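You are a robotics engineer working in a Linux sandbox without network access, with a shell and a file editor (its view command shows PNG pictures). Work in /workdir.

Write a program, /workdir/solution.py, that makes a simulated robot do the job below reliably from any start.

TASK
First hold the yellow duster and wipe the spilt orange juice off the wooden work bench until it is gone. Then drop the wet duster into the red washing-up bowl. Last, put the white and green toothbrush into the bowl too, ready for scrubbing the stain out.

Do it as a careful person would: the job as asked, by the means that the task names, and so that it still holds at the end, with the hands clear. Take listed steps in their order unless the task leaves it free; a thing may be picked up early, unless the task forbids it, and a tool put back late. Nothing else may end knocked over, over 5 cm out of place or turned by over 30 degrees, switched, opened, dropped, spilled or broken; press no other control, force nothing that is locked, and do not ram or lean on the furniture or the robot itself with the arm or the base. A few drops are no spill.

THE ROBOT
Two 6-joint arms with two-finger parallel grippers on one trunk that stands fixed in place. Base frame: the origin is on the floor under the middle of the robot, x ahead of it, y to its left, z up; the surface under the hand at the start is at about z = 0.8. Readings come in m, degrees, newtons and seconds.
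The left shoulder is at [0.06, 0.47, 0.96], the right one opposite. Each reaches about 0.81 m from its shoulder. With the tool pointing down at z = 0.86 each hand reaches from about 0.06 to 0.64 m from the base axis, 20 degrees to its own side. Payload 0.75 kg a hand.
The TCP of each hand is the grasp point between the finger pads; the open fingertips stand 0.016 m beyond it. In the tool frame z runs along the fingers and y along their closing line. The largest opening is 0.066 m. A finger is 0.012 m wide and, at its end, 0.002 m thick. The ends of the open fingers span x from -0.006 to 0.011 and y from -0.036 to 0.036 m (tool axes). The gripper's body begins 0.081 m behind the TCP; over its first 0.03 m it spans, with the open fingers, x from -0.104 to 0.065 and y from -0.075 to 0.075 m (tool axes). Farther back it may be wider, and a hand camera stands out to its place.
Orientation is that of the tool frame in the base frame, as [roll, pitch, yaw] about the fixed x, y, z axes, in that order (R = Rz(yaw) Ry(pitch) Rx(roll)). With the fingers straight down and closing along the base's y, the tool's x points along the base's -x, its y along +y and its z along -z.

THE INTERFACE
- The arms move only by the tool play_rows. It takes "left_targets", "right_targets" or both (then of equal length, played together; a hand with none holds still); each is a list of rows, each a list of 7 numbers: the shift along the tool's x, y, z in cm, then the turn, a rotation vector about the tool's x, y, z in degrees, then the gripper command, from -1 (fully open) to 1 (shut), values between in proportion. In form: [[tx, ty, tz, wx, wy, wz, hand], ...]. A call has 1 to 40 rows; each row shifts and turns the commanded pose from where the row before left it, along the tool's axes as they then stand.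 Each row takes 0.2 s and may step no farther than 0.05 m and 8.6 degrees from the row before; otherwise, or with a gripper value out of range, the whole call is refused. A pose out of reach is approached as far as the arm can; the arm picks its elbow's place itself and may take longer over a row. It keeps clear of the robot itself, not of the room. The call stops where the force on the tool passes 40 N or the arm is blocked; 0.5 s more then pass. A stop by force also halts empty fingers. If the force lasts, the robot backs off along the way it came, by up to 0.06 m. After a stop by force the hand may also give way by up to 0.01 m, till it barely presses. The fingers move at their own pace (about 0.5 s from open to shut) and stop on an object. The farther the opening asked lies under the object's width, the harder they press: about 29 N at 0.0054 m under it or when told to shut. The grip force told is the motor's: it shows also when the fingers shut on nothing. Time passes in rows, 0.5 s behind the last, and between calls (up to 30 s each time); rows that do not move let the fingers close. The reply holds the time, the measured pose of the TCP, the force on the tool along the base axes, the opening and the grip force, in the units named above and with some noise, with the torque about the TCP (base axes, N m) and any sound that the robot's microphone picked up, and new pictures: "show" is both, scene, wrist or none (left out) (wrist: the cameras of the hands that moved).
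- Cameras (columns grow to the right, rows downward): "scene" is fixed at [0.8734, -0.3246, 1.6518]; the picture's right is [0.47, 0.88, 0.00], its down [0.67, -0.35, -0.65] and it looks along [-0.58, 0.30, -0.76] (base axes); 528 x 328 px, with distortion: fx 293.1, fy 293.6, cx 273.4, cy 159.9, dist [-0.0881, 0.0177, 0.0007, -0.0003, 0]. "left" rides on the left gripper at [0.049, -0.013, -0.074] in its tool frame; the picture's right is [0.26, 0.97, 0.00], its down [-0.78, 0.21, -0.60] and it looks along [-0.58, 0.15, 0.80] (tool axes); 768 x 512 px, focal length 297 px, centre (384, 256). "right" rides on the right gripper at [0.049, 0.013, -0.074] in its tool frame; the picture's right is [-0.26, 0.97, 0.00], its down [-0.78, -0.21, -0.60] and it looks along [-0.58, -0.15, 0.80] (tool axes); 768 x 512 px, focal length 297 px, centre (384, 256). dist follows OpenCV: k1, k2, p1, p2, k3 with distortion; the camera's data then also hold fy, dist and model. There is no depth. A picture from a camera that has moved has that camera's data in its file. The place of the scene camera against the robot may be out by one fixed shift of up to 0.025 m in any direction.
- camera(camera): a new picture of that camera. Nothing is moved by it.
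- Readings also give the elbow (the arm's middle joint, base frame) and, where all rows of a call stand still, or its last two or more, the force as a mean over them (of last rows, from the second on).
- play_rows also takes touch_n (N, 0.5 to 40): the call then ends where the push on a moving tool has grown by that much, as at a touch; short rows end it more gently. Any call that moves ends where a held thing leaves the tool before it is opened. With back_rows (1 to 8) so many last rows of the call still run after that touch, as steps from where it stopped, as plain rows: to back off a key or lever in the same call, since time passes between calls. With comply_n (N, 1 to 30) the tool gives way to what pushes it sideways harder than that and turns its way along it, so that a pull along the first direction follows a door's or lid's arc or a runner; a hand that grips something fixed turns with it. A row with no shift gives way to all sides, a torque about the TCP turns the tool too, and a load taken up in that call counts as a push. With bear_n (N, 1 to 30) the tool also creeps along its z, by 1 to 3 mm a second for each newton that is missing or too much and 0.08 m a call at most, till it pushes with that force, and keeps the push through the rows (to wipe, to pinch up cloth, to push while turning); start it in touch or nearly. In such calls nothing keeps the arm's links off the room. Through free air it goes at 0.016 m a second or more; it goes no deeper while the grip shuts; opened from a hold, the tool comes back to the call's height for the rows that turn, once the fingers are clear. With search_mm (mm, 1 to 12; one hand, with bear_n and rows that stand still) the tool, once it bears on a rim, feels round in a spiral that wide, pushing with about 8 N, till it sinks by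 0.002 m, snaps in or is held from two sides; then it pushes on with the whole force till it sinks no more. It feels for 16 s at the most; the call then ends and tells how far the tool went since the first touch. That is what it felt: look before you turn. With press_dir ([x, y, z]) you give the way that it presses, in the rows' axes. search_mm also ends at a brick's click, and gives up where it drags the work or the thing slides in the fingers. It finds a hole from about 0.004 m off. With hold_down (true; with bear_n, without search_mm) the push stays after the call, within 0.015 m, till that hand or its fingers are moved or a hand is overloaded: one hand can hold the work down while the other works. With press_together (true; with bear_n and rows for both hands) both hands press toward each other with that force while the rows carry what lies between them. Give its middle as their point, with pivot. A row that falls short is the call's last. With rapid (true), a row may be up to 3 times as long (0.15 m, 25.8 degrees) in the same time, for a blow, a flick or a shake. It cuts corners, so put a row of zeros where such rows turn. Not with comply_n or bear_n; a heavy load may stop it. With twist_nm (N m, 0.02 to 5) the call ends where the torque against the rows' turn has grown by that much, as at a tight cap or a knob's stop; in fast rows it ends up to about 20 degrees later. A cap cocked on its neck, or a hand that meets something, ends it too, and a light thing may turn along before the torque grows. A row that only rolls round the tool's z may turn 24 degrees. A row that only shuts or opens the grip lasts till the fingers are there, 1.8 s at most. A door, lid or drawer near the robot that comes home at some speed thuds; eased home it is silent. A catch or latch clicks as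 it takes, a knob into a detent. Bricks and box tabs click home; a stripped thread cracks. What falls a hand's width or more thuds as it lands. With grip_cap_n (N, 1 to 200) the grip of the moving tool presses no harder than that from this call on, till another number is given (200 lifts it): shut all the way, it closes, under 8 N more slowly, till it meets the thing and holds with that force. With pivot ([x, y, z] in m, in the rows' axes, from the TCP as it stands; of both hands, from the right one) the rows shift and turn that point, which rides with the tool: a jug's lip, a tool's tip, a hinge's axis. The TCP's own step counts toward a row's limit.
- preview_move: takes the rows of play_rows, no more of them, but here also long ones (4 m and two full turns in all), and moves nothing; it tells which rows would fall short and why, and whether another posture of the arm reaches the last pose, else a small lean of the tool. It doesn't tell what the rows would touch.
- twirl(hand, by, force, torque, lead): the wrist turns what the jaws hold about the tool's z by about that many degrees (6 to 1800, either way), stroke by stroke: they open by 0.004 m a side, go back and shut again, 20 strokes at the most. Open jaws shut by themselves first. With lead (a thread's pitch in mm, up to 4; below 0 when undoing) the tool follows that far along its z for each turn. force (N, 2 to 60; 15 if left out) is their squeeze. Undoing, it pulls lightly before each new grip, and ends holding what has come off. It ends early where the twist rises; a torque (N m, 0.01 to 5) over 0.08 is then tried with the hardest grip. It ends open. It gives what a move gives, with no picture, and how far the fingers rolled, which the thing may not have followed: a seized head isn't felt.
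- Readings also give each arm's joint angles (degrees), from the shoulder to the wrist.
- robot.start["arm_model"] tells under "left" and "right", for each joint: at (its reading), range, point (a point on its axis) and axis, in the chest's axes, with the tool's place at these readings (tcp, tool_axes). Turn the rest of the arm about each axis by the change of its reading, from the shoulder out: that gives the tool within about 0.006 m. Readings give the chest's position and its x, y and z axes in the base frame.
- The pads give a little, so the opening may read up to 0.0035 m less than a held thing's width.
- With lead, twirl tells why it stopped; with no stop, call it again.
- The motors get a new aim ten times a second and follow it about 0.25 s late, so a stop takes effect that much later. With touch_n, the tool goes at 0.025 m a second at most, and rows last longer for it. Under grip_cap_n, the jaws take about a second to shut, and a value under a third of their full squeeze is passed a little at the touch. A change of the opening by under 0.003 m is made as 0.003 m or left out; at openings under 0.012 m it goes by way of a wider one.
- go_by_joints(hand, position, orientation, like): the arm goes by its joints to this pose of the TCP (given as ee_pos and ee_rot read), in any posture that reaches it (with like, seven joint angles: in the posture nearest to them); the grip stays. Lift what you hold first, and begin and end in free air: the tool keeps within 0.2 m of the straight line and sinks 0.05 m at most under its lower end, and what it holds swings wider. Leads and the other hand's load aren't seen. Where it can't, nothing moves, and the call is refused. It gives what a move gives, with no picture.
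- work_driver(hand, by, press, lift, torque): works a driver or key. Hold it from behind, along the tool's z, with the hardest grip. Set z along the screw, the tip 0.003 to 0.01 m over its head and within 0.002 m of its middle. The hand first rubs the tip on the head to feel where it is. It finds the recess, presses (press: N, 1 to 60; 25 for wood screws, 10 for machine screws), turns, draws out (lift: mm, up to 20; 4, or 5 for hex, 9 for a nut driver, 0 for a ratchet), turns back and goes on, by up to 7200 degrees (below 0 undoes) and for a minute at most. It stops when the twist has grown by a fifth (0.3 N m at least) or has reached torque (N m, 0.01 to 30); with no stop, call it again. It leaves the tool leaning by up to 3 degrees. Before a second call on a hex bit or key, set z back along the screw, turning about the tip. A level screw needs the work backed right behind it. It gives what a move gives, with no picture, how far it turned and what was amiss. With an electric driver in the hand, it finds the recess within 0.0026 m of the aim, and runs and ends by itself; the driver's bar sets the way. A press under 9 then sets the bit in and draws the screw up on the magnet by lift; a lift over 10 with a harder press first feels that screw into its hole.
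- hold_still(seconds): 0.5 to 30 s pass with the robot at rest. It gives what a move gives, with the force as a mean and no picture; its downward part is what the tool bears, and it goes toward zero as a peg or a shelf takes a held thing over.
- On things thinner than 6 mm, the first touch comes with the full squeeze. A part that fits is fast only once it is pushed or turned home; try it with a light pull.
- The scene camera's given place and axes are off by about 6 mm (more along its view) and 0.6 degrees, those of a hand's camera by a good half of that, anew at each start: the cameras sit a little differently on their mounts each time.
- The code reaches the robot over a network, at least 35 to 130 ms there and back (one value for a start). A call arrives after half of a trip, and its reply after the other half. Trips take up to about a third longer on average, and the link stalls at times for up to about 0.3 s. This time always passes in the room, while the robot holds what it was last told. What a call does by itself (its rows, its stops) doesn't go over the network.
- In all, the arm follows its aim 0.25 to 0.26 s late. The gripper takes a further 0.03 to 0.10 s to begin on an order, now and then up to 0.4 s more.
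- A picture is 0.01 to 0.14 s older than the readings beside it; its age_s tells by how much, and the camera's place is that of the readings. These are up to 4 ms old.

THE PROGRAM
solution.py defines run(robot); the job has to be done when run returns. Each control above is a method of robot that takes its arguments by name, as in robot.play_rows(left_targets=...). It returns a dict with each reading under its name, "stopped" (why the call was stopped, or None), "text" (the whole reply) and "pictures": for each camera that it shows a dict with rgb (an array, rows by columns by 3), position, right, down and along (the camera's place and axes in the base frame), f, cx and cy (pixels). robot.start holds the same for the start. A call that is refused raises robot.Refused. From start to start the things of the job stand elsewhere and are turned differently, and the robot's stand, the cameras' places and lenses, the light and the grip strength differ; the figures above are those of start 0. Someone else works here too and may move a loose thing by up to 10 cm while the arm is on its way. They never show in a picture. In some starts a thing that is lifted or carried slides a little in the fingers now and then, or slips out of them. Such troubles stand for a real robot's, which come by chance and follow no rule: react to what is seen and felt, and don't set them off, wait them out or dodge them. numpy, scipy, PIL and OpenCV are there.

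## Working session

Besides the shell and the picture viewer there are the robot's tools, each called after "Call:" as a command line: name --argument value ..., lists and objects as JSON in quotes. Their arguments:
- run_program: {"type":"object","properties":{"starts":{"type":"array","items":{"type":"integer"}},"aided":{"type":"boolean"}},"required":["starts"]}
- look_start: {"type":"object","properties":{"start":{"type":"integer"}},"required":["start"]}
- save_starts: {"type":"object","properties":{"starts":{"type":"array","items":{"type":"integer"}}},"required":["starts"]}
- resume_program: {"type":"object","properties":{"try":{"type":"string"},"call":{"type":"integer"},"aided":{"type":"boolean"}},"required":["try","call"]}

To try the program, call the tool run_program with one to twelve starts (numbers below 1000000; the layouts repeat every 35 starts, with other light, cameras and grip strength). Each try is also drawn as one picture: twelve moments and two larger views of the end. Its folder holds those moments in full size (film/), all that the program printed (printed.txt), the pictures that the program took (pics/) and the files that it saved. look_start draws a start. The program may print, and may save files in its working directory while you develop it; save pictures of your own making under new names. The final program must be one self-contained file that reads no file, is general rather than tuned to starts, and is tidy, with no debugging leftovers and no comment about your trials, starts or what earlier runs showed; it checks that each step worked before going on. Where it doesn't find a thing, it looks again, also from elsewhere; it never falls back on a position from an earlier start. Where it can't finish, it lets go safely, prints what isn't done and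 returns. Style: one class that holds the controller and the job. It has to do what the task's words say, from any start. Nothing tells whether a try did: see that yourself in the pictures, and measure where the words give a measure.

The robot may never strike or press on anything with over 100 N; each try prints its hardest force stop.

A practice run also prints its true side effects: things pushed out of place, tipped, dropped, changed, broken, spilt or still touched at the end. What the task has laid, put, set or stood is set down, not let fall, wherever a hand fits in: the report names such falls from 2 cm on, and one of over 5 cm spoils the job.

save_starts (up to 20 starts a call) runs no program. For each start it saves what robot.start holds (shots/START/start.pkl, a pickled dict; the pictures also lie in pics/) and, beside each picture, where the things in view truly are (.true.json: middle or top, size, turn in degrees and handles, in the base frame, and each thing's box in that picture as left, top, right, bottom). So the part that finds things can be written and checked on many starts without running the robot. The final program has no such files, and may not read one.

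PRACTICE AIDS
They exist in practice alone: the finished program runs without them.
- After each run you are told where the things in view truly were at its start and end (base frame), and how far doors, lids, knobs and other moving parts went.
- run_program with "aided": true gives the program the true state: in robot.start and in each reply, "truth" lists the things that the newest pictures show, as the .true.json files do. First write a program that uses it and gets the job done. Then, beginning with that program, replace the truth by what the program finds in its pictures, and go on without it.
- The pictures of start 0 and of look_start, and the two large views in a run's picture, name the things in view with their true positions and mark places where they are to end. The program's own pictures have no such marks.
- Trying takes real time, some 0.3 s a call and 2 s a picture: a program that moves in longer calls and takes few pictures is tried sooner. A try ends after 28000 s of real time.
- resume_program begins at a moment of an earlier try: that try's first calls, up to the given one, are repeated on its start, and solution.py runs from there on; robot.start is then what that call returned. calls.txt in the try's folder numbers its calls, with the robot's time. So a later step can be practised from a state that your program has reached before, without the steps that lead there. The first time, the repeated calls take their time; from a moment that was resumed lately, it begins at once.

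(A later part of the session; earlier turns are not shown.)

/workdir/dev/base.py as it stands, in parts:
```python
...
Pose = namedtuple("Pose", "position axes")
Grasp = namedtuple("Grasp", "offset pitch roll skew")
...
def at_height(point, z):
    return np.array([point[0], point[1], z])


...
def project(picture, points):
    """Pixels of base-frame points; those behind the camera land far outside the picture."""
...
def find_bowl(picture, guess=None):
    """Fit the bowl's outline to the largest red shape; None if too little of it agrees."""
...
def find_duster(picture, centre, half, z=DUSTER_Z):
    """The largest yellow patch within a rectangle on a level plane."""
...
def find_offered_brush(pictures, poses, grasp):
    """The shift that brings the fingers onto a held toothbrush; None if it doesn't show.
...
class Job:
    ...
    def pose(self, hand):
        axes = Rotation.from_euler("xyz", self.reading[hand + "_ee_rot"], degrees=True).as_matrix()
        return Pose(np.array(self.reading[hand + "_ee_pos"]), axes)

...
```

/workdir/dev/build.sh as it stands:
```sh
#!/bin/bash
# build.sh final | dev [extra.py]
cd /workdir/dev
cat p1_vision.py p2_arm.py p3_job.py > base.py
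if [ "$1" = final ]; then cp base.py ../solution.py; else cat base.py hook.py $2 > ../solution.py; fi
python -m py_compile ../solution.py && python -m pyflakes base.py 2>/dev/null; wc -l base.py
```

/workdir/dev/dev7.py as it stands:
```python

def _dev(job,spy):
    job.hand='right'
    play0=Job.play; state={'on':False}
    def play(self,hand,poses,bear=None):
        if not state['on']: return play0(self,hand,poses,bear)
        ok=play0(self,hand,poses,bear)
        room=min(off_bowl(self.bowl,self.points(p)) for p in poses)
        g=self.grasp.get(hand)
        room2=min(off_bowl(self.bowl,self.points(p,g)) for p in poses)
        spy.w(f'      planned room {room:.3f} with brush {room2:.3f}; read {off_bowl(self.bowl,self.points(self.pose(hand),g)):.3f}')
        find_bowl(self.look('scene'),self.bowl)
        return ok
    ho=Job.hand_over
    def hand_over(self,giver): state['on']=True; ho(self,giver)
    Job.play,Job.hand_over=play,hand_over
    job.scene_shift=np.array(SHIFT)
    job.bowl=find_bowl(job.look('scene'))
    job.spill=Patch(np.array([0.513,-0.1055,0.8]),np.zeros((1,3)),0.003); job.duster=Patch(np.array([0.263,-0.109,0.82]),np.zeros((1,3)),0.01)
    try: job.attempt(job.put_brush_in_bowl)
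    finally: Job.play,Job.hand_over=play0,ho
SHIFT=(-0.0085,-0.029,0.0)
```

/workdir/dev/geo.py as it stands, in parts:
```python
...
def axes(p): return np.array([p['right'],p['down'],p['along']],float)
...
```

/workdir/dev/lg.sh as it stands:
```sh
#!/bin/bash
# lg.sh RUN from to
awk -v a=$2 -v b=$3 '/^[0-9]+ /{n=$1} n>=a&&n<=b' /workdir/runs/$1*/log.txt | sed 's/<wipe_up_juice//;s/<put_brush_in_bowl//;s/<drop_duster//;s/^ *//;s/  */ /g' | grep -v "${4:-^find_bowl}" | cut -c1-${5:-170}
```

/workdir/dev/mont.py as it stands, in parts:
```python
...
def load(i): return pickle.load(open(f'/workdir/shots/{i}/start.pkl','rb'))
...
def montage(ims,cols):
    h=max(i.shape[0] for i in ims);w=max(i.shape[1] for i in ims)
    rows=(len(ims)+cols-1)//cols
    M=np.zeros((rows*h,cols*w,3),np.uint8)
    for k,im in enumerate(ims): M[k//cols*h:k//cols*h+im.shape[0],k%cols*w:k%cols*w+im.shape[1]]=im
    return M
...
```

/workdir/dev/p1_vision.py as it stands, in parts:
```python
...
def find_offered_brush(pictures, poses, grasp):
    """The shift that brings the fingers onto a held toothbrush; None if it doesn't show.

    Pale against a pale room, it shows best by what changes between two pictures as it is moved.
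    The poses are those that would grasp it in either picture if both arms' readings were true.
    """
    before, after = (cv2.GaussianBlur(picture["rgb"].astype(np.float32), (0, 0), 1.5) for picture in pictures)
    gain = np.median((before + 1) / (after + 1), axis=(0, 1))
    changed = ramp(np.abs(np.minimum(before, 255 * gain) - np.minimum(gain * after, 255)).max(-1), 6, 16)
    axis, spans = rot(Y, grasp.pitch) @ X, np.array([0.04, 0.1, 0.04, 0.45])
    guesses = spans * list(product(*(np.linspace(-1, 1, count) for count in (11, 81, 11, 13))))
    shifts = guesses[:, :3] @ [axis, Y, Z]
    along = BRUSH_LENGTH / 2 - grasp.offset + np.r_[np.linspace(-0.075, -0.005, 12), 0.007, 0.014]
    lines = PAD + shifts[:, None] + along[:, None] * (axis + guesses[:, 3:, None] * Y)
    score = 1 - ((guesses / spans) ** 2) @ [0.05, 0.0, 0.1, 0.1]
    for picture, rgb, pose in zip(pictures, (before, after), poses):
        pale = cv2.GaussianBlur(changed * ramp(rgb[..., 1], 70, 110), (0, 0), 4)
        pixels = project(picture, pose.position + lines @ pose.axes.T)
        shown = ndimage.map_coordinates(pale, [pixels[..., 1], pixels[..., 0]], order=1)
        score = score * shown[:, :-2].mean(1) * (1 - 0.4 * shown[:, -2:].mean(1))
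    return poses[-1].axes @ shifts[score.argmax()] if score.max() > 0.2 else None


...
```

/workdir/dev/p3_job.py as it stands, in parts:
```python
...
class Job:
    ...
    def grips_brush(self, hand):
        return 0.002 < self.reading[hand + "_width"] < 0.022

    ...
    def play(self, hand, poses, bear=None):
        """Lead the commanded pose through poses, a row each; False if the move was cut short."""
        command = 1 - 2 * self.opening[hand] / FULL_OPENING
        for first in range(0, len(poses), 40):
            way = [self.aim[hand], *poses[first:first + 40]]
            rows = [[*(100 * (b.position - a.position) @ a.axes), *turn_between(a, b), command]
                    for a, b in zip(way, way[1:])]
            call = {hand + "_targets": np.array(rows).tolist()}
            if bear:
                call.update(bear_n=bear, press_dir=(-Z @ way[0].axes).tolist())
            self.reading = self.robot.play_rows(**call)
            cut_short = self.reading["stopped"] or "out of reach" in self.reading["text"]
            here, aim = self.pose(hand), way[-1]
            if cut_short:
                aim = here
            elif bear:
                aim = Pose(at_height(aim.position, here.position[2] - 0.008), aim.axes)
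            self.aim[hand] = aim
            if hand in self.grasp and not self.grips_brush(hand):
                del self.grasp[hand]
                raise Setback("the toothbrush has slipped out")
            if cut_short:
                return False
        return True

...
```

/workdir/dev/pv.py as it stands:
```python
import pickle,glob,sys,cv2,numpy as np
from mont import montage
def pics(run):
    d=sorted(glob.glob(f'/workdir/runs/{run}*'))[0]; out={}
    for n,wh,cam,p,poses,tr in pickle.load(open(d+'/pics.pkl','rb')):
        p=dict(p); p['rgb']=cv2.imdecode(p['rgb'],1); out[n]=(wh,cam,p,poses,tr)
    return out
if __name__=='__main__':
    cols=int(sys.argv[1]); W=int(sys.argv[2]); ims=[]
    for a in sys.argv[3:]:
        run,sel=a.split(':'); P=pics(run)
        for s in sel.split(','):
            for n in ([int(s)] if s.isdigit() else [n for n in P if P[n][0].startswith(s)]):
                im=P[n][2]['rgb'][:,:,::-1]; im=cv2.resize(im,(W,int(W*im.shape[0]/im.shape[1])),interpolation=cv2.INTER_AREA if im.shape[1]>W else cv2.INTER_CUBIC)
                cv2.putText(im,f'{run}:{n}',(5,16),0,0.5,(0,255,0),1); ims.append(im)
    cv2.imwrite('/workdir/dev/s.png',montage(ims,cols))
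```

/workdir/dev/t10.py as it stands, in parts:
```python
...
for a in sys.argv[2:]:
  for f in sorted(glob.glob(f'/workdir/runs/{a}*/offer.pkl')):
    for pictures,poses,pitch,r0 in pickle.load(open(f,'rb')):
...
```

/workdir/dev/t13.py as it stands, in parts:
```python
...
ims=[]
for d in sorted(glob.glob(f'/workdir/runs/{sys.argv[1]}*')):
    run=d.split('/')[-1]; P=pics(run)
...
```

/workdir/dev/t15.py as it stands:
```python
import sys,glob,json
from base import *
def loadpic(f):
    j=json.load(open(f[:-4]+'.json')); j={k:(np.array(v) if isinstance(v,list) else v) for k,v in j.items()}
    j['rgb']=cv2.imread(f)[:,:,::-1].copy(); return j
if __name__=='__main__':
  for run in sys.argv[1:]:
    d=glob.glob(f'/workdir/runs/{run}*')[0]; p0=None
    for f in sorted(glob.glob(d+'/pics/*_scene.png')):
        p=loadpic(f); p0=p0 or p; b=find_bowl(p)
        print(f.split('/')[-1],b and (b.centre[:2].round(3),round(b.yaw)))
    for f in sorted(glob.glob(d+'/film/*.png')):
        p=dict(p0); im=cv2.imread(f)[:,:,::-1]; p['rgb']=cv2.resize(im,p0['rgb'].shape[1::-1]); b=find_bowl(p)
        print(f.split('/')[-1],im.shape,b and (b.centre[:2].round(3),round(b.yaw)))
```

```bash
cd /workdir/dev; ./lg.sh 025_start1147 17 50 '^share\|^trace\|^find_bowl\|^[0-9]* .* scene$' 330; python - <<'EOF'
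from pv import pics
P=pics('025_start1147'); print([(n,P[n][0][:20],P[n][1]) for n in P if 20<n<52])
EOF
```

```text
17 grip<pick<take_brush R2 t118.5 [560,-195,816] F[-7,-2,11] w10.8 q[30,43,73,-7,49,24]
18 glide<back_off<take_brush R4 t120.0 [535,-210,883] F[16,9,-3] w10.8 q[31,33,76,-7,58,24]
cheapest -> None
cheapest -> (Pose([ 0.382 -0.129 1.046],z[-0.19 0.85 -0.48],h30),Pose([ 0.424 -0.082 1.046],z[ 0.19 -0.85 -0.48],h-150))
19 travel<hand_over<hand_over R12 t123.5 [395,-192,1069] F[16,6,0] w10.8 q[16,8,98,64,80,-21]
planned room 0.133 with brush 0.132; read 0.160
21 travel<hand_over<hand_over L26 t129.5 [404,6,1092] F[-10,10,-2] w66.0 q[44,14,85,51,38,-144]
planned room 0.104 with brush 0.104; read 0.102
23 glide<offer_brush<raise_brush R1 t130.4 [394,-192,1070] F[10,4,-1] w10.8 q[16,8,99,64,80,-22]
planned room 0.197 with brush 0.165; read 0.161
25 offer_brush<raise_brush<hand_over left
26 glide<offer_brush<raise_brush R3 t131.9 [379,-134,1050] F[3,0,6] w10.8 q[24,10,100,67,70,-23]
planned room 0.129 with brush 0.102; read 0.112
28 offer_brush<raise_brush<hand_over left
find_offered_brush -> [-0.015 -0.053 0.036]
29 glide<offer_brush<raise_brush R4 t134.4 [395,-191,1119] F[0,1,-9] w10.8 q[16,6,91,63,84,-13]
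planned room 0.153 with brush 0.129; read 0.198
31 offer_brush<raise_brush<hand_over left
32 glide<offer_brush<raise_brush R3 t135.9 [379,-136,1105] F[1,0,7] w10.8 q[24,7,93,64,74,-14]
planned room 0.161 with brush 0.153; read 0.162
34 offer_brush<raise_brush<hand_over left
find_offered_brush -> [-0.031 0.005 0.024]
35 glide<hand_over<hand_over L4 t138.2 [390,-80,1065] F[-10,15,-2] w66.0 q[53,26,71,40,33,-131]
planned room 0.088 with brush 0.088; read 0.084
37 glide<nudge<hand_over L5 t140.0 [403,-130,1040] F[-15,19,-5] w66.0 q[55,37,56,34,34,-124]
planned room 0.064 with brush 0.064; read 0.061
39 grip<hand_over<hand_over L2 t141.5 [404,-131,1043] F[-2,2,4] w5.6 q[55,38,56,34,34,-124]
planned room 0.064 with brush 0.064; read 0.062
41 grip<hand_over<hand_over R2 t143.1 [378,-134,1100] F[-7,-3,-2] w66.0 q[25,7,94,64,74,-14]
planned room 0.161 with brush 0.161; read 0.164
43 glide<back_off<hand_over R4 t144.7 [401,-218,1134] F[0,0,-8] w66.0 q[12,6,89,63,89,-13]
planned room 0.185 with brush 0.185; read 0.251
45 glide<back_off<hand_over L4 t146.2 [385,-53,1074] F[11,-16,1] w2.0 q[51,21,77,40,34,-133]
#### Setback: the toothbrush has slipped out
46 grip<regroup<_dev L1 t147.4 [384,-52,1074] F[7,-9,-2] w66.0 q[51,20,77,41,34,-133]
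planned room 0.109 with brush 0.109; read 0.089
48 travel<park<regroup L28 t153.8 [305,468,1109] F[11,-1,6] w66.0 q[0,-27,107,0,90,0]
planned room 0.109 with brush 0.109; read 0.165
50 grip<regroup<_dev R1 t154.8 [401,-220,1138] F[4,2,-3] w66.0 q[12,6,88,62,89,-13]
planned room 0.257 with brush 0.257; read 0.254
[(22, 'travel<hand_over<han', 'scene'), (24, 'glide<offer_brush<ra', 'scene'), (25, 'offer_brush<raise_br', 'left'), (27, 'glide<offer_brush<ra', 'scene'), (28, 'offer_brush<raise_br', 'left'), (30, 'glide<offer_brush<ra', 'scene'), (31, 'offer_brush<raise_br', 'left'), (33, 'glide<offer_brush<ra', 'scene'), (34, 'offer_brush<raise_br', 'left'), (36, 'glide<hand_over<hand', 'scene'), (38, 'glide<nudge<hand_ove', 'scene'), (40, 'grip<hand_over<hand_', 'scene'), (42, 'grip<hand_over<hand_', 'scene'), (44, 'glide<back_off<hand_', 'scene'), (47, 'grip<regroup<_dev', 'scene'), (49, 'travel<park<regroup', 'scene'), (51, 'grip<regroup<_dev', 'scene')]
```

```bash
cd /workdir/dev; python - <<'EOF'
import cv2,numpy as np
from pv import pics
from mont import montage
P=pics('025_start1147'); ims=[]
for n in (36,38,40,42,44,47):
    im=P[n][2]['rgb'][70:220,190:390,::-1]; im=cv2.resize(im,(600,450),interpolation=cv2.INTER_CUBIC); cv2.putText(im,str(n),(5,16),0,0.6,(0,255,0),1); ims.append(im)
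for n in (28,31,34):
    im=cv2.resize(P[n][2]['rgb'][:,:,::-1],(600,400)); cv2.putText(im,str(n),(5,16),0,0.6,(0,255,0),1); ims.append(im)
cv2.imwrite('s.png',montage(ims,3))
EOF
ls ../runs/025_start1147/film; tail -32 ../runs/025_start1147/calls.txt | head -5
for d in ../runs/02[0-4]*/log.txt; do echo $(basename $(dirname $d)) $(awk '/grip<.*hand_over.* L2/{f=1} f&&/ L[0-9]+b? t/{match($0,/ w[0-9.]+/); printf "%s",substr($0,RSTART,RLENGTH)}' $d | cut -c1-70); done; echo; grep -h "rake_nearer" ../runs/0*/log.txt | grep -o " w[0-9.]*" | tr -d '\n' | cut -c1-200
```

```text
00_102s.png
01_103s.png
02_116s.png
03_130s.png
04_134s.png
05_140s.png
06_143s.png
07_154s.png
08_155s.png
09_165s.png
10_177s.png
11_183s.png
107 144.8 s camera
108 146.2 s play_rows
109 147.4 s play_rows
110 147.5 s camera
111 153.8 s play_rows
020_start1042 w11.2 w10.9 w10.9 w10.9 w10.9 w10.9 w10.9 w39.6 w39.9 w66.0 w66.0
021_start1048 w10.2 w10.2 w10.2 w10.2 w10.2 w10.2 w10.2 w10.2 w10.2 w10.2 w39.4 w40
021_start1049 w12.5 w9.1 w9.1 w9.1 w9.1 w9.1 w9.1 w9.1 w40.1 w40.3 w66.0 w66.0 w66.
021_start1050 w15.1 w15.1 w15.1 w15.1 w15.1 w15.0 w10.9 w10.9 w39.8 w39.8 w65.8 w65
021_start1053 w11.0 w11.0 w11.0 w11.0 w11.0 w11.0 w11.0 w39.1 w40.0 w65.8 w65.8 w65
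021_start1055 w11.5 w11.5 w11.5 w11.5 w11.5 w11.5 w11.5 w39.1 w39.6 w65.5 w65.5 w65
021_start1056 w11.3 w10.8 w6.7 w6.7 w6.7 w6.7 w6.7 w39.4 w39.7 w65.6 w65.6 w65.6 w6
021_start1057 w12.7 w11.6 w11.6 w11.6 w11.6 w11.6 w11.6 w39.3 w39.5 w65.5 w65.5 w65
021_start1059 w11.8 w6.9 w6.4 w6.4 w6.4 w6.4 w6.4 w39.8 w40.5 w65.9 w65.9 w65.9 w65
021_start1061 w12.5 w12.3 w12.3 w12.3 w12.3 w12.3 w12.3 w40.0 w40.3 w66.0 w66.0 w66
021_start1063 w14.1 w10.7 w10.7 w10.7 w10.7 w10.7 w10.7 w10.7 w38.9 w40.0 w65.9 w65
021_start1065 w10.6 w9.0 w9.0 w9.0 w9.0 w9.0 w9.0 w9.0 w39.5 w40.0 w65.9 w65.9 w65.
021_start1069 w12.7 w10.9 w10.9 w10.9 w10.9 w10.9 w10.8 w39.8 w39.8 w65.8 w65.8 w65
022_start1088 w11.2 w10.5 w10.5 w10.5 w10.5 w10.5 w10.5 w39.8 w40.5 w66.0 w66.0 w66
022_start1089 w13.7 w13.7 w13.7 w13.7 w13.7 w13.7 w38.9 w39.6 w65.5 w65.5 w65.5 w65
022_start1091 w9.9 w9.6 w9.6 w9.6 w9.6 w9.6 w9.6 w38.7 w39.7 w65.6 w65.6 w65.6 w65.
022_start1094 w10.9 w10.5 w10.5 w10.5 w10.5 w10.5 w10.5 w38.6 w39.8 w65.5 w65.5 w65
022_start1095 w7.7 w3.8 w3.8 w3.8 w3.8 w3.8 w3.8 w38.1 w40.0 w65.9 w65.9 w65.9 w65.
022_start1098 w16.1 w10.9 w10.9 w10.9 w10.9 w10.9 w10.9 w10.9 w10.9 w10.9 w37.4 w39
022_start1104 w15.1 w10.9 w10.9 w10.9 w10.9 w10.9 w10.9 w10.9 w10.9 w10.9 w10.9 w39
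022_start1110
024_start1147 w15.6 w6.8 w6.4 w6.4 w6.4 w6.4 w6.4 w6.4 w6.4 w38.8 w39.6 w65.6

 w0.0 w0.0 w0.0 w0.0 w0.0 w0.0 w65.8 w0.0 w0.0 w0.0 w0.0 w0.0 w0.0 w65.9
```

View /workdir/dev/s.png

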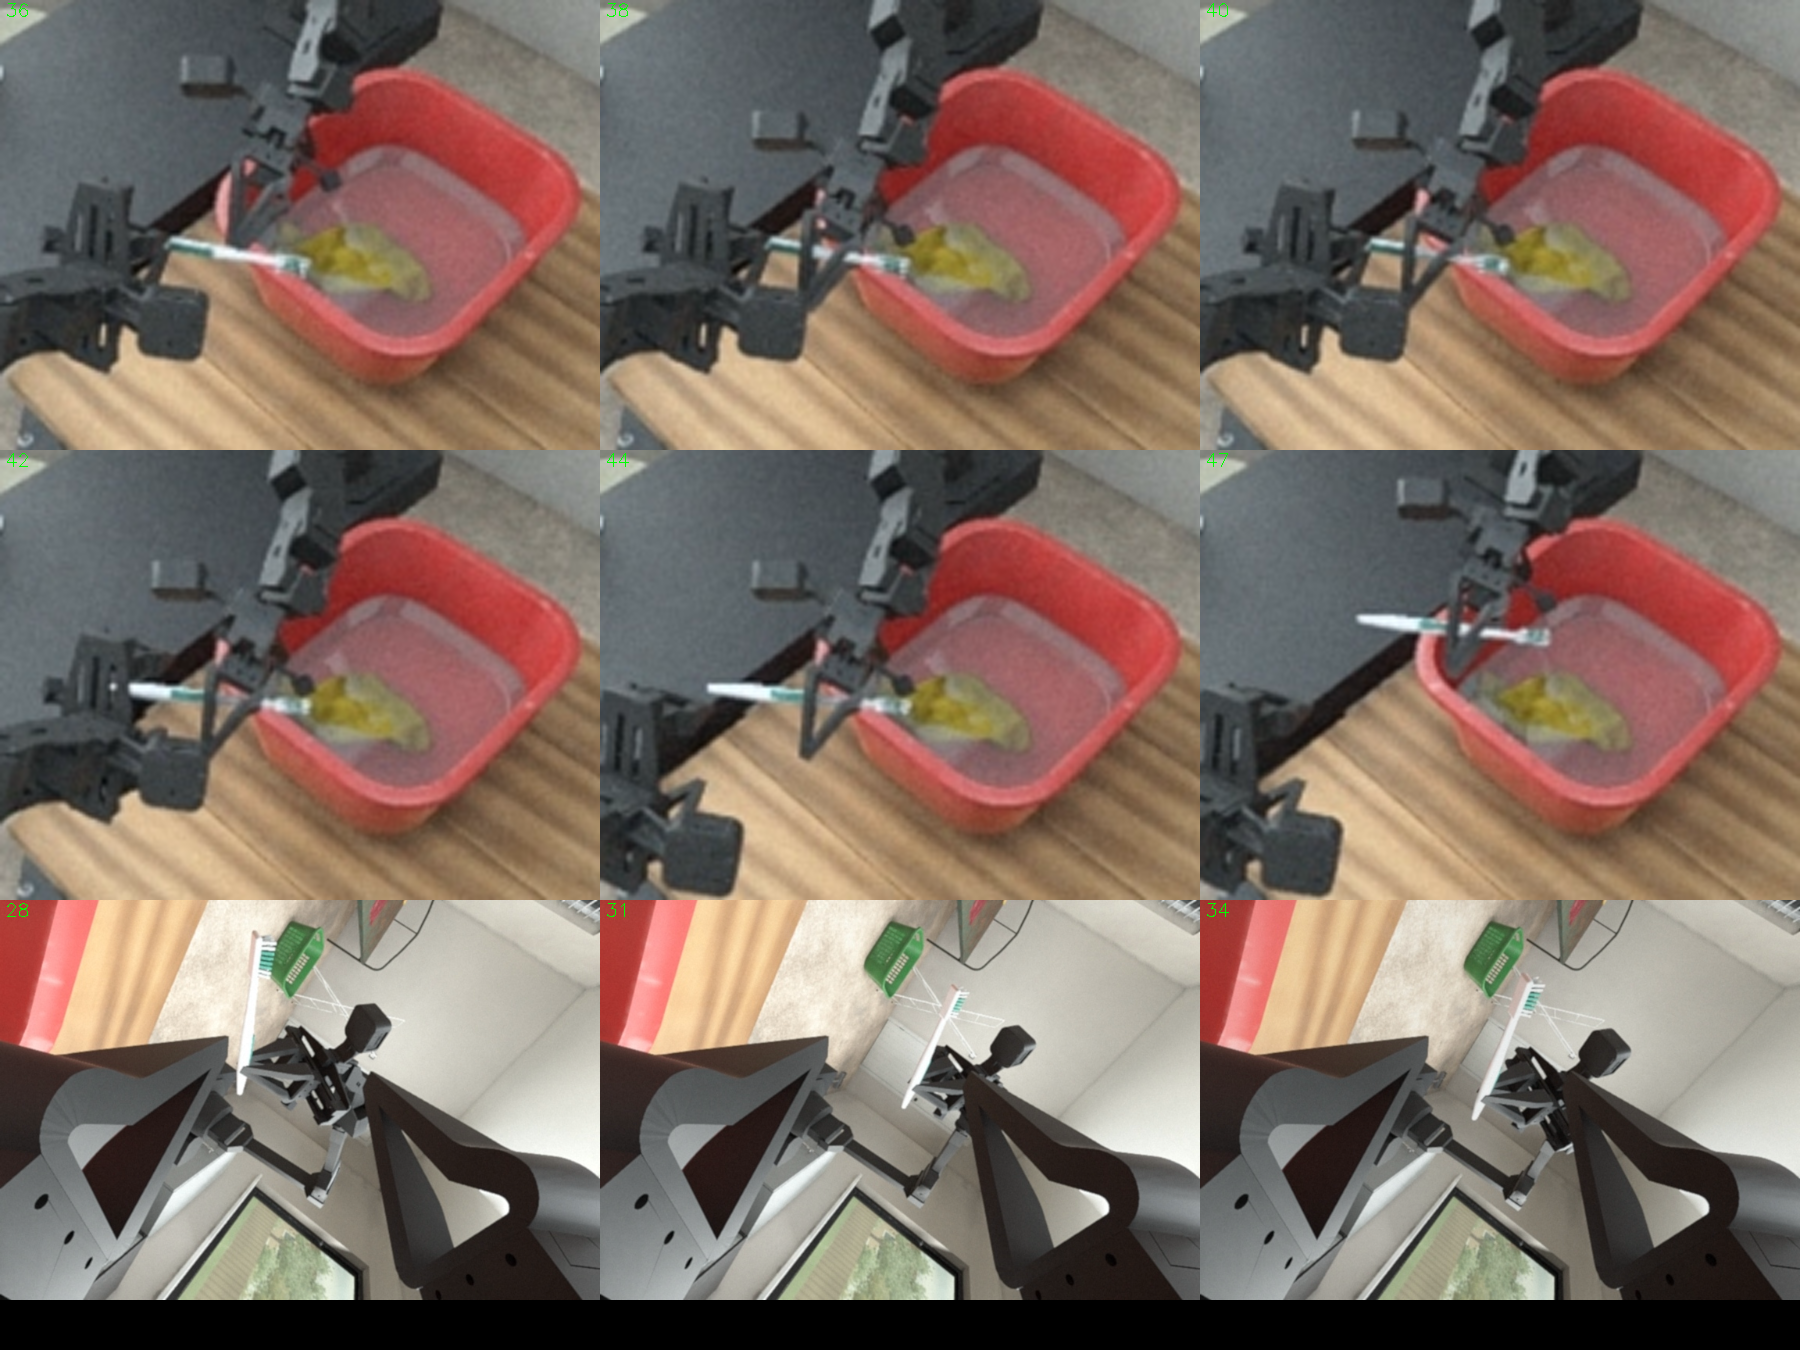

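```bash
cd /workdir/dev; cat > t19.py <<'EOF'
import sys,glob,pickle,re
from base import *
from pv import pics
from mont import montage
ims=[]
for d in sorted(sum((glob.glob(f'/workdir/runs/{a}*') for a in sys.argv[1:]),[])):
    run=d.split('/')[-1]; P=pics(run); log=open(d+'/log.txt').read()
    ns=[n for n in P if P[n][0].startswith('devpost') and 'hand_over' in P[n][0] and P[n][1]=='left']
    if not ns: continue
    p=P[ns[-1]][2]; pose=Pose(*P[ns[-1]][3]['left']); im=p['rgb'][:,:,::-1].copy()
    for k,z in enumerate((0.016,0.006,-0.004,-0.014,-0.024,-0.034)):
        u=project(p,pose.position+pose.axes@[0.012+0.0015*k,0,z]); cv2.line(im,(int(u[0])+25,int(u[1])+6),(int(u[0])+60,int(u[1])+15),(0,255,255),1); cv2.putText(im,str(k),(int(u[0])+62,int(u[1])+20),0,0.45,(0,255,255),1)
    im=cv2.resize(im[40:420,250:520],(270,380)); s=re.findall(r'find_offered_brush -> (.*)',log)[-1]
    cv2.putText(im,run[-4:],(3,14),0,0.5,(0,255,0),1); cv2.putText(im,' '.join(s.split()),(3,30),0,0.5,(0,255,0),1); ims.append(im)
cv2.imwrite('s.png',montage(ims,7))
EOF
python t19.py 020 021 022
```

```text
(no output)
```

View /workdir/dev/s.png

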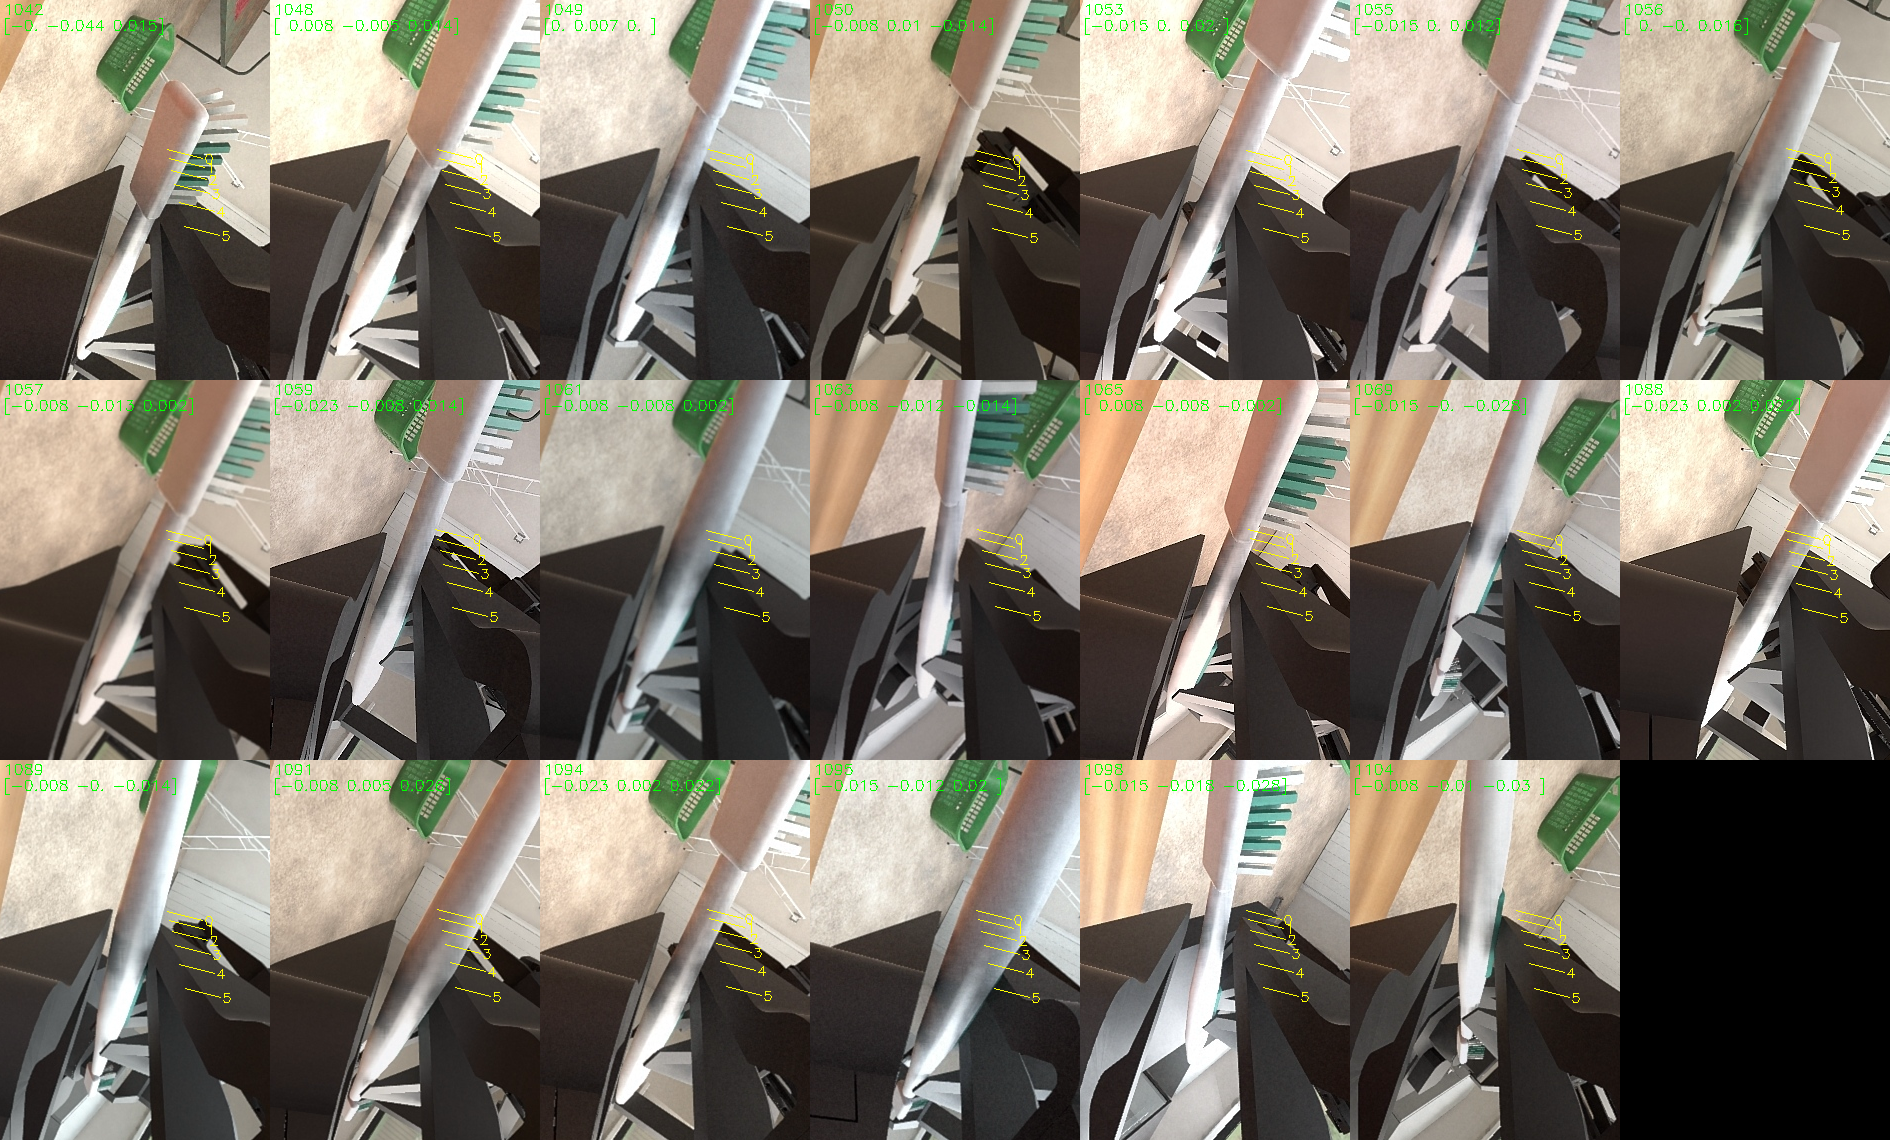

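```bash
cd /workdir/dev; cat > t20.py <<'EOF'
import glob,pickle
from base import *
rec=pickle.load(open(glob.glob('/workdir/runs/025*/offer.pkl')[0],'rb'))
from pv import pics
P=pics('025_start1147'); g=Grasp(*rec[0][2])
goal0=Pose(*rec[0][1][1]); here0=Pose(*P[28][3]['right'])
def goal(n):
    h=Pose(*P[n][3]['right']); t=h.axes@here0.axes.T
    return Pose(h.position+t@(goal0.position-here0.position),t@goal0.axes)
for pair in ((25,28),(31,34),(34,28),(28,34),(31,28),(25,34)):
    poses=[goal(n) for n in pair]; r=find_offered_brush([P[n][2] for n in pair],poses,g)
    print(pair,None if r is None else (r@poses[-1].axes).round(3),((poses[0].position-poses[1].position)@goal0.axes).round(3))
EOF
python t20.py
```

```text
(25, 28) [-0.015 -0.053  0.036] [-0.004  0.045  0.043]
(31, 34) [-0.023 -0.042  0.046] [-0.003  0.04   0.044]
(34, 28) [-0.015 -0.048  0.004] [-0.006  0.047 -0.026]
(28, 34) [-0.015 -0.048  0.004] [ 0.006 -0.047  0.026]
(31, 28) [-0.015 -0.05   0.02 ] [-0.009  0.087  0.017]
(25, 34) [-0.015 -0.058 -0.02 ] [ 0.002 -0.002  0.069]
```

```bash
cd /workdir; grep -B1 -h "#### Setback: the toothbrush has slipped\|#### Setback: the fingers have missed\|#### Setback: the other hand has missed" runs/*/log.txt | grep -v "^--" | cut -c1-260; echo; grep -h "STOP=" runs/*/log.txt | sed 's/.*STOP=//; s/row [0-9]*/row N/; s/[0-9.]* N/X N/' | cut -c1-150 | sort | uniq -c | sort -rn | head -20; echo; grep -h "left the\|leaves\|no longer in\|slipped" runs/*/log.txt | grep STOP | cut -c1-300 | head
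```

```text
116 travel<put_brush_in_bowl<_dev L12 t182.9 [440,-24,1019] F[12,-13,-2] w0.0 q[43,29,71,47,45,-134] STOP=slip ['heard: thud', 'stops so far: 1, the hardest at 40 N']
#### Setback: the toothbrush has slipped out
85 travel<put_brush_in_bowl<_dev L38 t139.6 [327,-23,988] F[13,-20,3] w0.0 q[57,27,68,13,64,1] STOP=slip []
#### Setback: the toothbrush has slipped out
108 travel<hand_over<put_brush_in_bowl R30 t176.7 [343,-124,1068] F[-2,-2,-1] w0.0 q[32,1,102,54,62,-111] STOP=stopped in row 8 (right hand): the held thing left the tool; the commanded pose is now the measured one ['heard: thud', 'stopped in row 8 (right hand
#### Setback: the toothbrush has slipped out
97 grip<pick<take_brush R2 t136.4 [659,-189,835] F[-10,-4,3] w0.0 q[29,51,60,-20,37,42]
#### Setback: the fingers have missed the toothbrush
95 travel<hand_over<put_brush_in_bowl R16 t142.6 [381,-172,994] F[6,5,-5] w0.0 q[23,5,114,64,56,-23] STOP=slip []
#### Setback: the toothbrush has slipped out
109 glide<back_off<take_brush R4 t154.2 [468,-202,892] F[6,4,2] w0.0 q[36,23,92,-7,52,24] STOP=stopped in row 4 (right hand): the held thing left the tool; the commanded pose is now the measured one []
#### Setback: the toothbrush has slipped out
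39 grip<grip<hand_over L1 t135.9 [461,-109,1002] F[-9,10,2] w65.3 q[48,43,54,48,35,-138]
#### Setback: the other hand has missed the toothbrush
45 glide<back_off<hand_over L4 t146.2 [385,-53,1074] F[11,-16,1] w2.0 q[51,21,77,40,34,-133]
#### Setback: the toothbrush has slipped out

     90 None ['stops so far: 1, the hardest at X N']
     11 slip []
      5 stopped in rowX N (right hand): the force on the tool passed its limit at 40 N (the readings are from after the stop); the commanded pose is now the m
      2 stopped in rowX N (left hand): the force on the tool passed its limit at 40 N (the readings are from after the stop); the commanded pose is now the me
      1 stopped in rowX N (right hand): the held thing left the tool; the commanded pose is now the measured one []
      1 stopped in rowX N (right hand): the held thing left the tool; the commanded pose is now the measured one ['heard: thud', 'stopped in row 8 (right hand
      1 slip ['heard: thud', 'stops so far: 1, the hardest at X N']
      1 None ['right hand out of reach, approached as far as the arm can: rowX N (row 6: joint 2 at its end (1 is at the shoulder); short by 0.0 m and 0.0 deg
      1 None ['right hand out of reach, approached as far as the arm can: rowX N (row 4: joint 2 at its end (1 is at the shoulder); short by 0.008 m and 0.0 d
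      1 None ['right hand out of reach, approached as far as the arm can: rowX N (row 2: joint 5 at its end (1 is at the shoulder); short by 0.015 m and 0.0 d

108 travel<hand_over<put_brush_in_bowl R30 t176.7 [343,-124,1068] F[-2,-2,-1] w0.0 q[32,1,102,54,62,-111] STOP=stopped in row 8 (right hand): the held thing left the tool; the commanded pose is now the measured one ['heard: thud', 'stopped in row 8 (right hand): the held thing left the tool; the com
109 glide<back_off<take_brush R4 t154.2 [468,-202,892] F[6,4,2] w0.0 q[36,23,92,-7,52,24] STOP=stopped in row 4 (right hand): the held thing left the tool; the commanded pose is now the measured one []
```

```bash
cd /workdir/dev; python - <<'EOF'
s=open('p3_job.py').read()
old='''            if hand in self.grasp and not self.grips_brush(hand):
'''
new='''            if hand in self.grasp and self.reading[hand + "_width"] < 0.0005:
'''
assert old in s
open('p3_job.py','w').write(s.replace(old,new))
s=open('p1_vision.py').read()
old='''    return poses[-1].axes @ shifts[score.argmax()] if score.max() > 0.2 else None
'''
new='''    trust = [1.0, 1.0, 0.5]     # the distance from the camera shows only roughly
    return poses[-1].axes @ (trust * shifts[score.argmax()]) if score.max() > 0.2 else None
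'''
assert old in s
open('p1_vision.py','w').write(s.replace(old,new))
EOF
./build.sh dev dev7.py
```

```text
1231 base.py
```

Call:
resume_program --try "023_start1147" --call 63

```text
start 1147: the program ran to its end; ended at 172 s after 72 calls; force stops 0; side effects: none; picture: runs/026_start1147/film.png
truly, at the start (base frame, m): yellow duster middle [0.291, -0.093, 0.814], its own corners [[0.394, -0.061, 0.802], [0.368, -0.13, 0.81], [0.176, -0.159, 0.788], [0.276, 0.003, 0.801]], 32% lying open; washing up bowl middle [0.42, 0.17, 0.875], turned -90.0 degrees; old toothbrush middle [0.593, -0.179, 0.808], turned 1.0 degrees; clothes peg middle [0.27, 0.41, 0.805], turned -111.0 degrees
truly, at the end (base frame, m): yellow duster middle [0.392, 0.122, 0.828], its own corners [[0.458, 0.182, 0.805], [0.417, 0.126, 0.807], [0.372, 0.104, 0.805], [0.361, 0.165, 0.807]], 24% lying open; washing up bowl middle [0.42, 0.17, 0.875], turned -90.0 degrees; old toothbrush middle [0.406, 0.175, 0.853], turned 67.0 degrees; clothes peg middle [0.34, 0.406, 0.805], turned -103.0 degrees; clothes peg middle [0.41, 0.402, 0.805], turned -75.0 degrees
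truly, parts that move: left bench drawer slides from 0 (shut) to 320 (open) mm: 0 at the start, 0 to 0 on the way, 0 at the end; middle bench drawer slides from 0 (shut) to 320 (open) mm: 0 at the start, 0 to 0 on the way, 0 at the end
```

```bash
cd /workdir/dev; ./lg.sh 026_start1147 25 56 '^share\|^trace\|^find_bowl\|^[0-9]* .* scene$\|^planned' 150; cat > fin.py <<'EOF'
import sys,glob
from base import *
from t15 import loadpic
from mont import montage
ims=[]
for d in sorted(glob.glob(f'/workdir/runs/{sys.argv[1]}*')):
    name=d[-4:]
    sc=loadpic(d+'/pics/000_scene.png'); b=find_bowl(sc)
    du=find_duster(sc,np.array([0.52,b.centre[1],0.8]),(0.38,0.56)); c=at_height(du.centre+[0.24,-0.012,0],0.8)
    films=sorted(glob.glob(d+'/film/*.png')); row=[]
    u=(project(sc,(c+b.centre+0.05*Z)/2)*640/528).astype(int)
    for f in (films[0],films[-1]):
        im=cv2.copyMakeBorder(cv2.imread(f),150,150,150,150,0)[u[1]+150-105:u[1]+150+95,u[0]+150-115:u[0]+150+115]
        im=cv2.resize(im,(320,278),interpolation=cv2.INTER_CUBIC); cv2.putText(im,name,(3,14),0,0.5,(0,255,0),1); ims.append(im)
    last=[f for f in sorted(glob.glob(d+'/pics/*.png')) if 'scene' not in f][-1]
    im=cv2.resize(cv2.imread(last)[:,90:678],(320,278),interpolation=cv2.INTER_AREA); ims.append(im)
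cv2.imwrite('s.png',montage(ims,6))
EOF
python fin.py 023
```

```text
25 glide<offer_brush<raise_brush R3 t131.0 [380,-134,1052] F[2,0,5] w10.8 q[24,10,100,66,70,-22]
27 offer_brush<raise_brush<hand_over left
find_offered_brush -> [-0.015 -0.045 0.018]
28 glide<offer_brush<raise_brush R4 t133.3 [394,-192,1104] F[0,1,-8] w10.8 q[16,7,94,63,83,-15]
30 offer_brush<raise_brush<hand_over left
31 glide<offer_brush<raise_brush R3 t134.8 [379,-136,1090] F[2,-1,6] w10.8 q[24,8,95,64,73,-16]
33 offer_brush<raise_brush<hand_over left
find_offered_brush -> [-0.023 -0.007 0.011]
34 glide<hand_over<hand_over L3 t136.9 [391,-62,1061] F[-10,14,-1] w66.0 q[51,23,77,45,32,-137]
36 glide<nudge<hand_over L5 t138.7 [404,-111,1038] F[-12,17,-2] w66.0 q[54,34,63,39,32,-130]
38 grip<hand_over<hand_over L2 t140.2 [405,-112,1039] F[-6,8,2] w9.6 q[54,34,63,38,32,-130]
40 grip<hand_over<hand_over R2 t142.0 [379,-133,1086] F[-1,-1,2] w66.0 q[25,8,96,65,73,-16]
42 glide<back_off<hand_over R4 t143.6 [401,-218,1119] F[0,1,-8] w66.0 q[12,6,91,63,88,-15]
44 glide<back_off<hand_over L4 t145.1 [386,-36,1072] F[12,-16,1] w5.6 q[50,18,82,44,34,-137]
46 travel<park<hand_over R10 t147.9 [299,-474,1102] F[10,1,7] w66.0 q[-4,-29,110,3,89,-4]
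cheapest -> Pose([0.401 0.195 0.824],z[-0.13 -0.22 -0.97],h-120)
48 travel<_dev L12 t151.7 [427,229,980] F[14,-7,0] w5.6 q[27,17,83,15,81,-96]
51 glide<lay L11 t154.8 [406,196,847] F[2,0,6] w5.6 q[32,26,97,17,57,-98]
53 touch_down<lay L5b t156.6 [406,196,837] F[2,-2,6] w5.6 q[32,27,98,18,56,-98]
55 touch_down<lay L5b t158.3 [406,196,829] F[3,-2,6] w5.6 q[32,28,98,18,55,-99]
```

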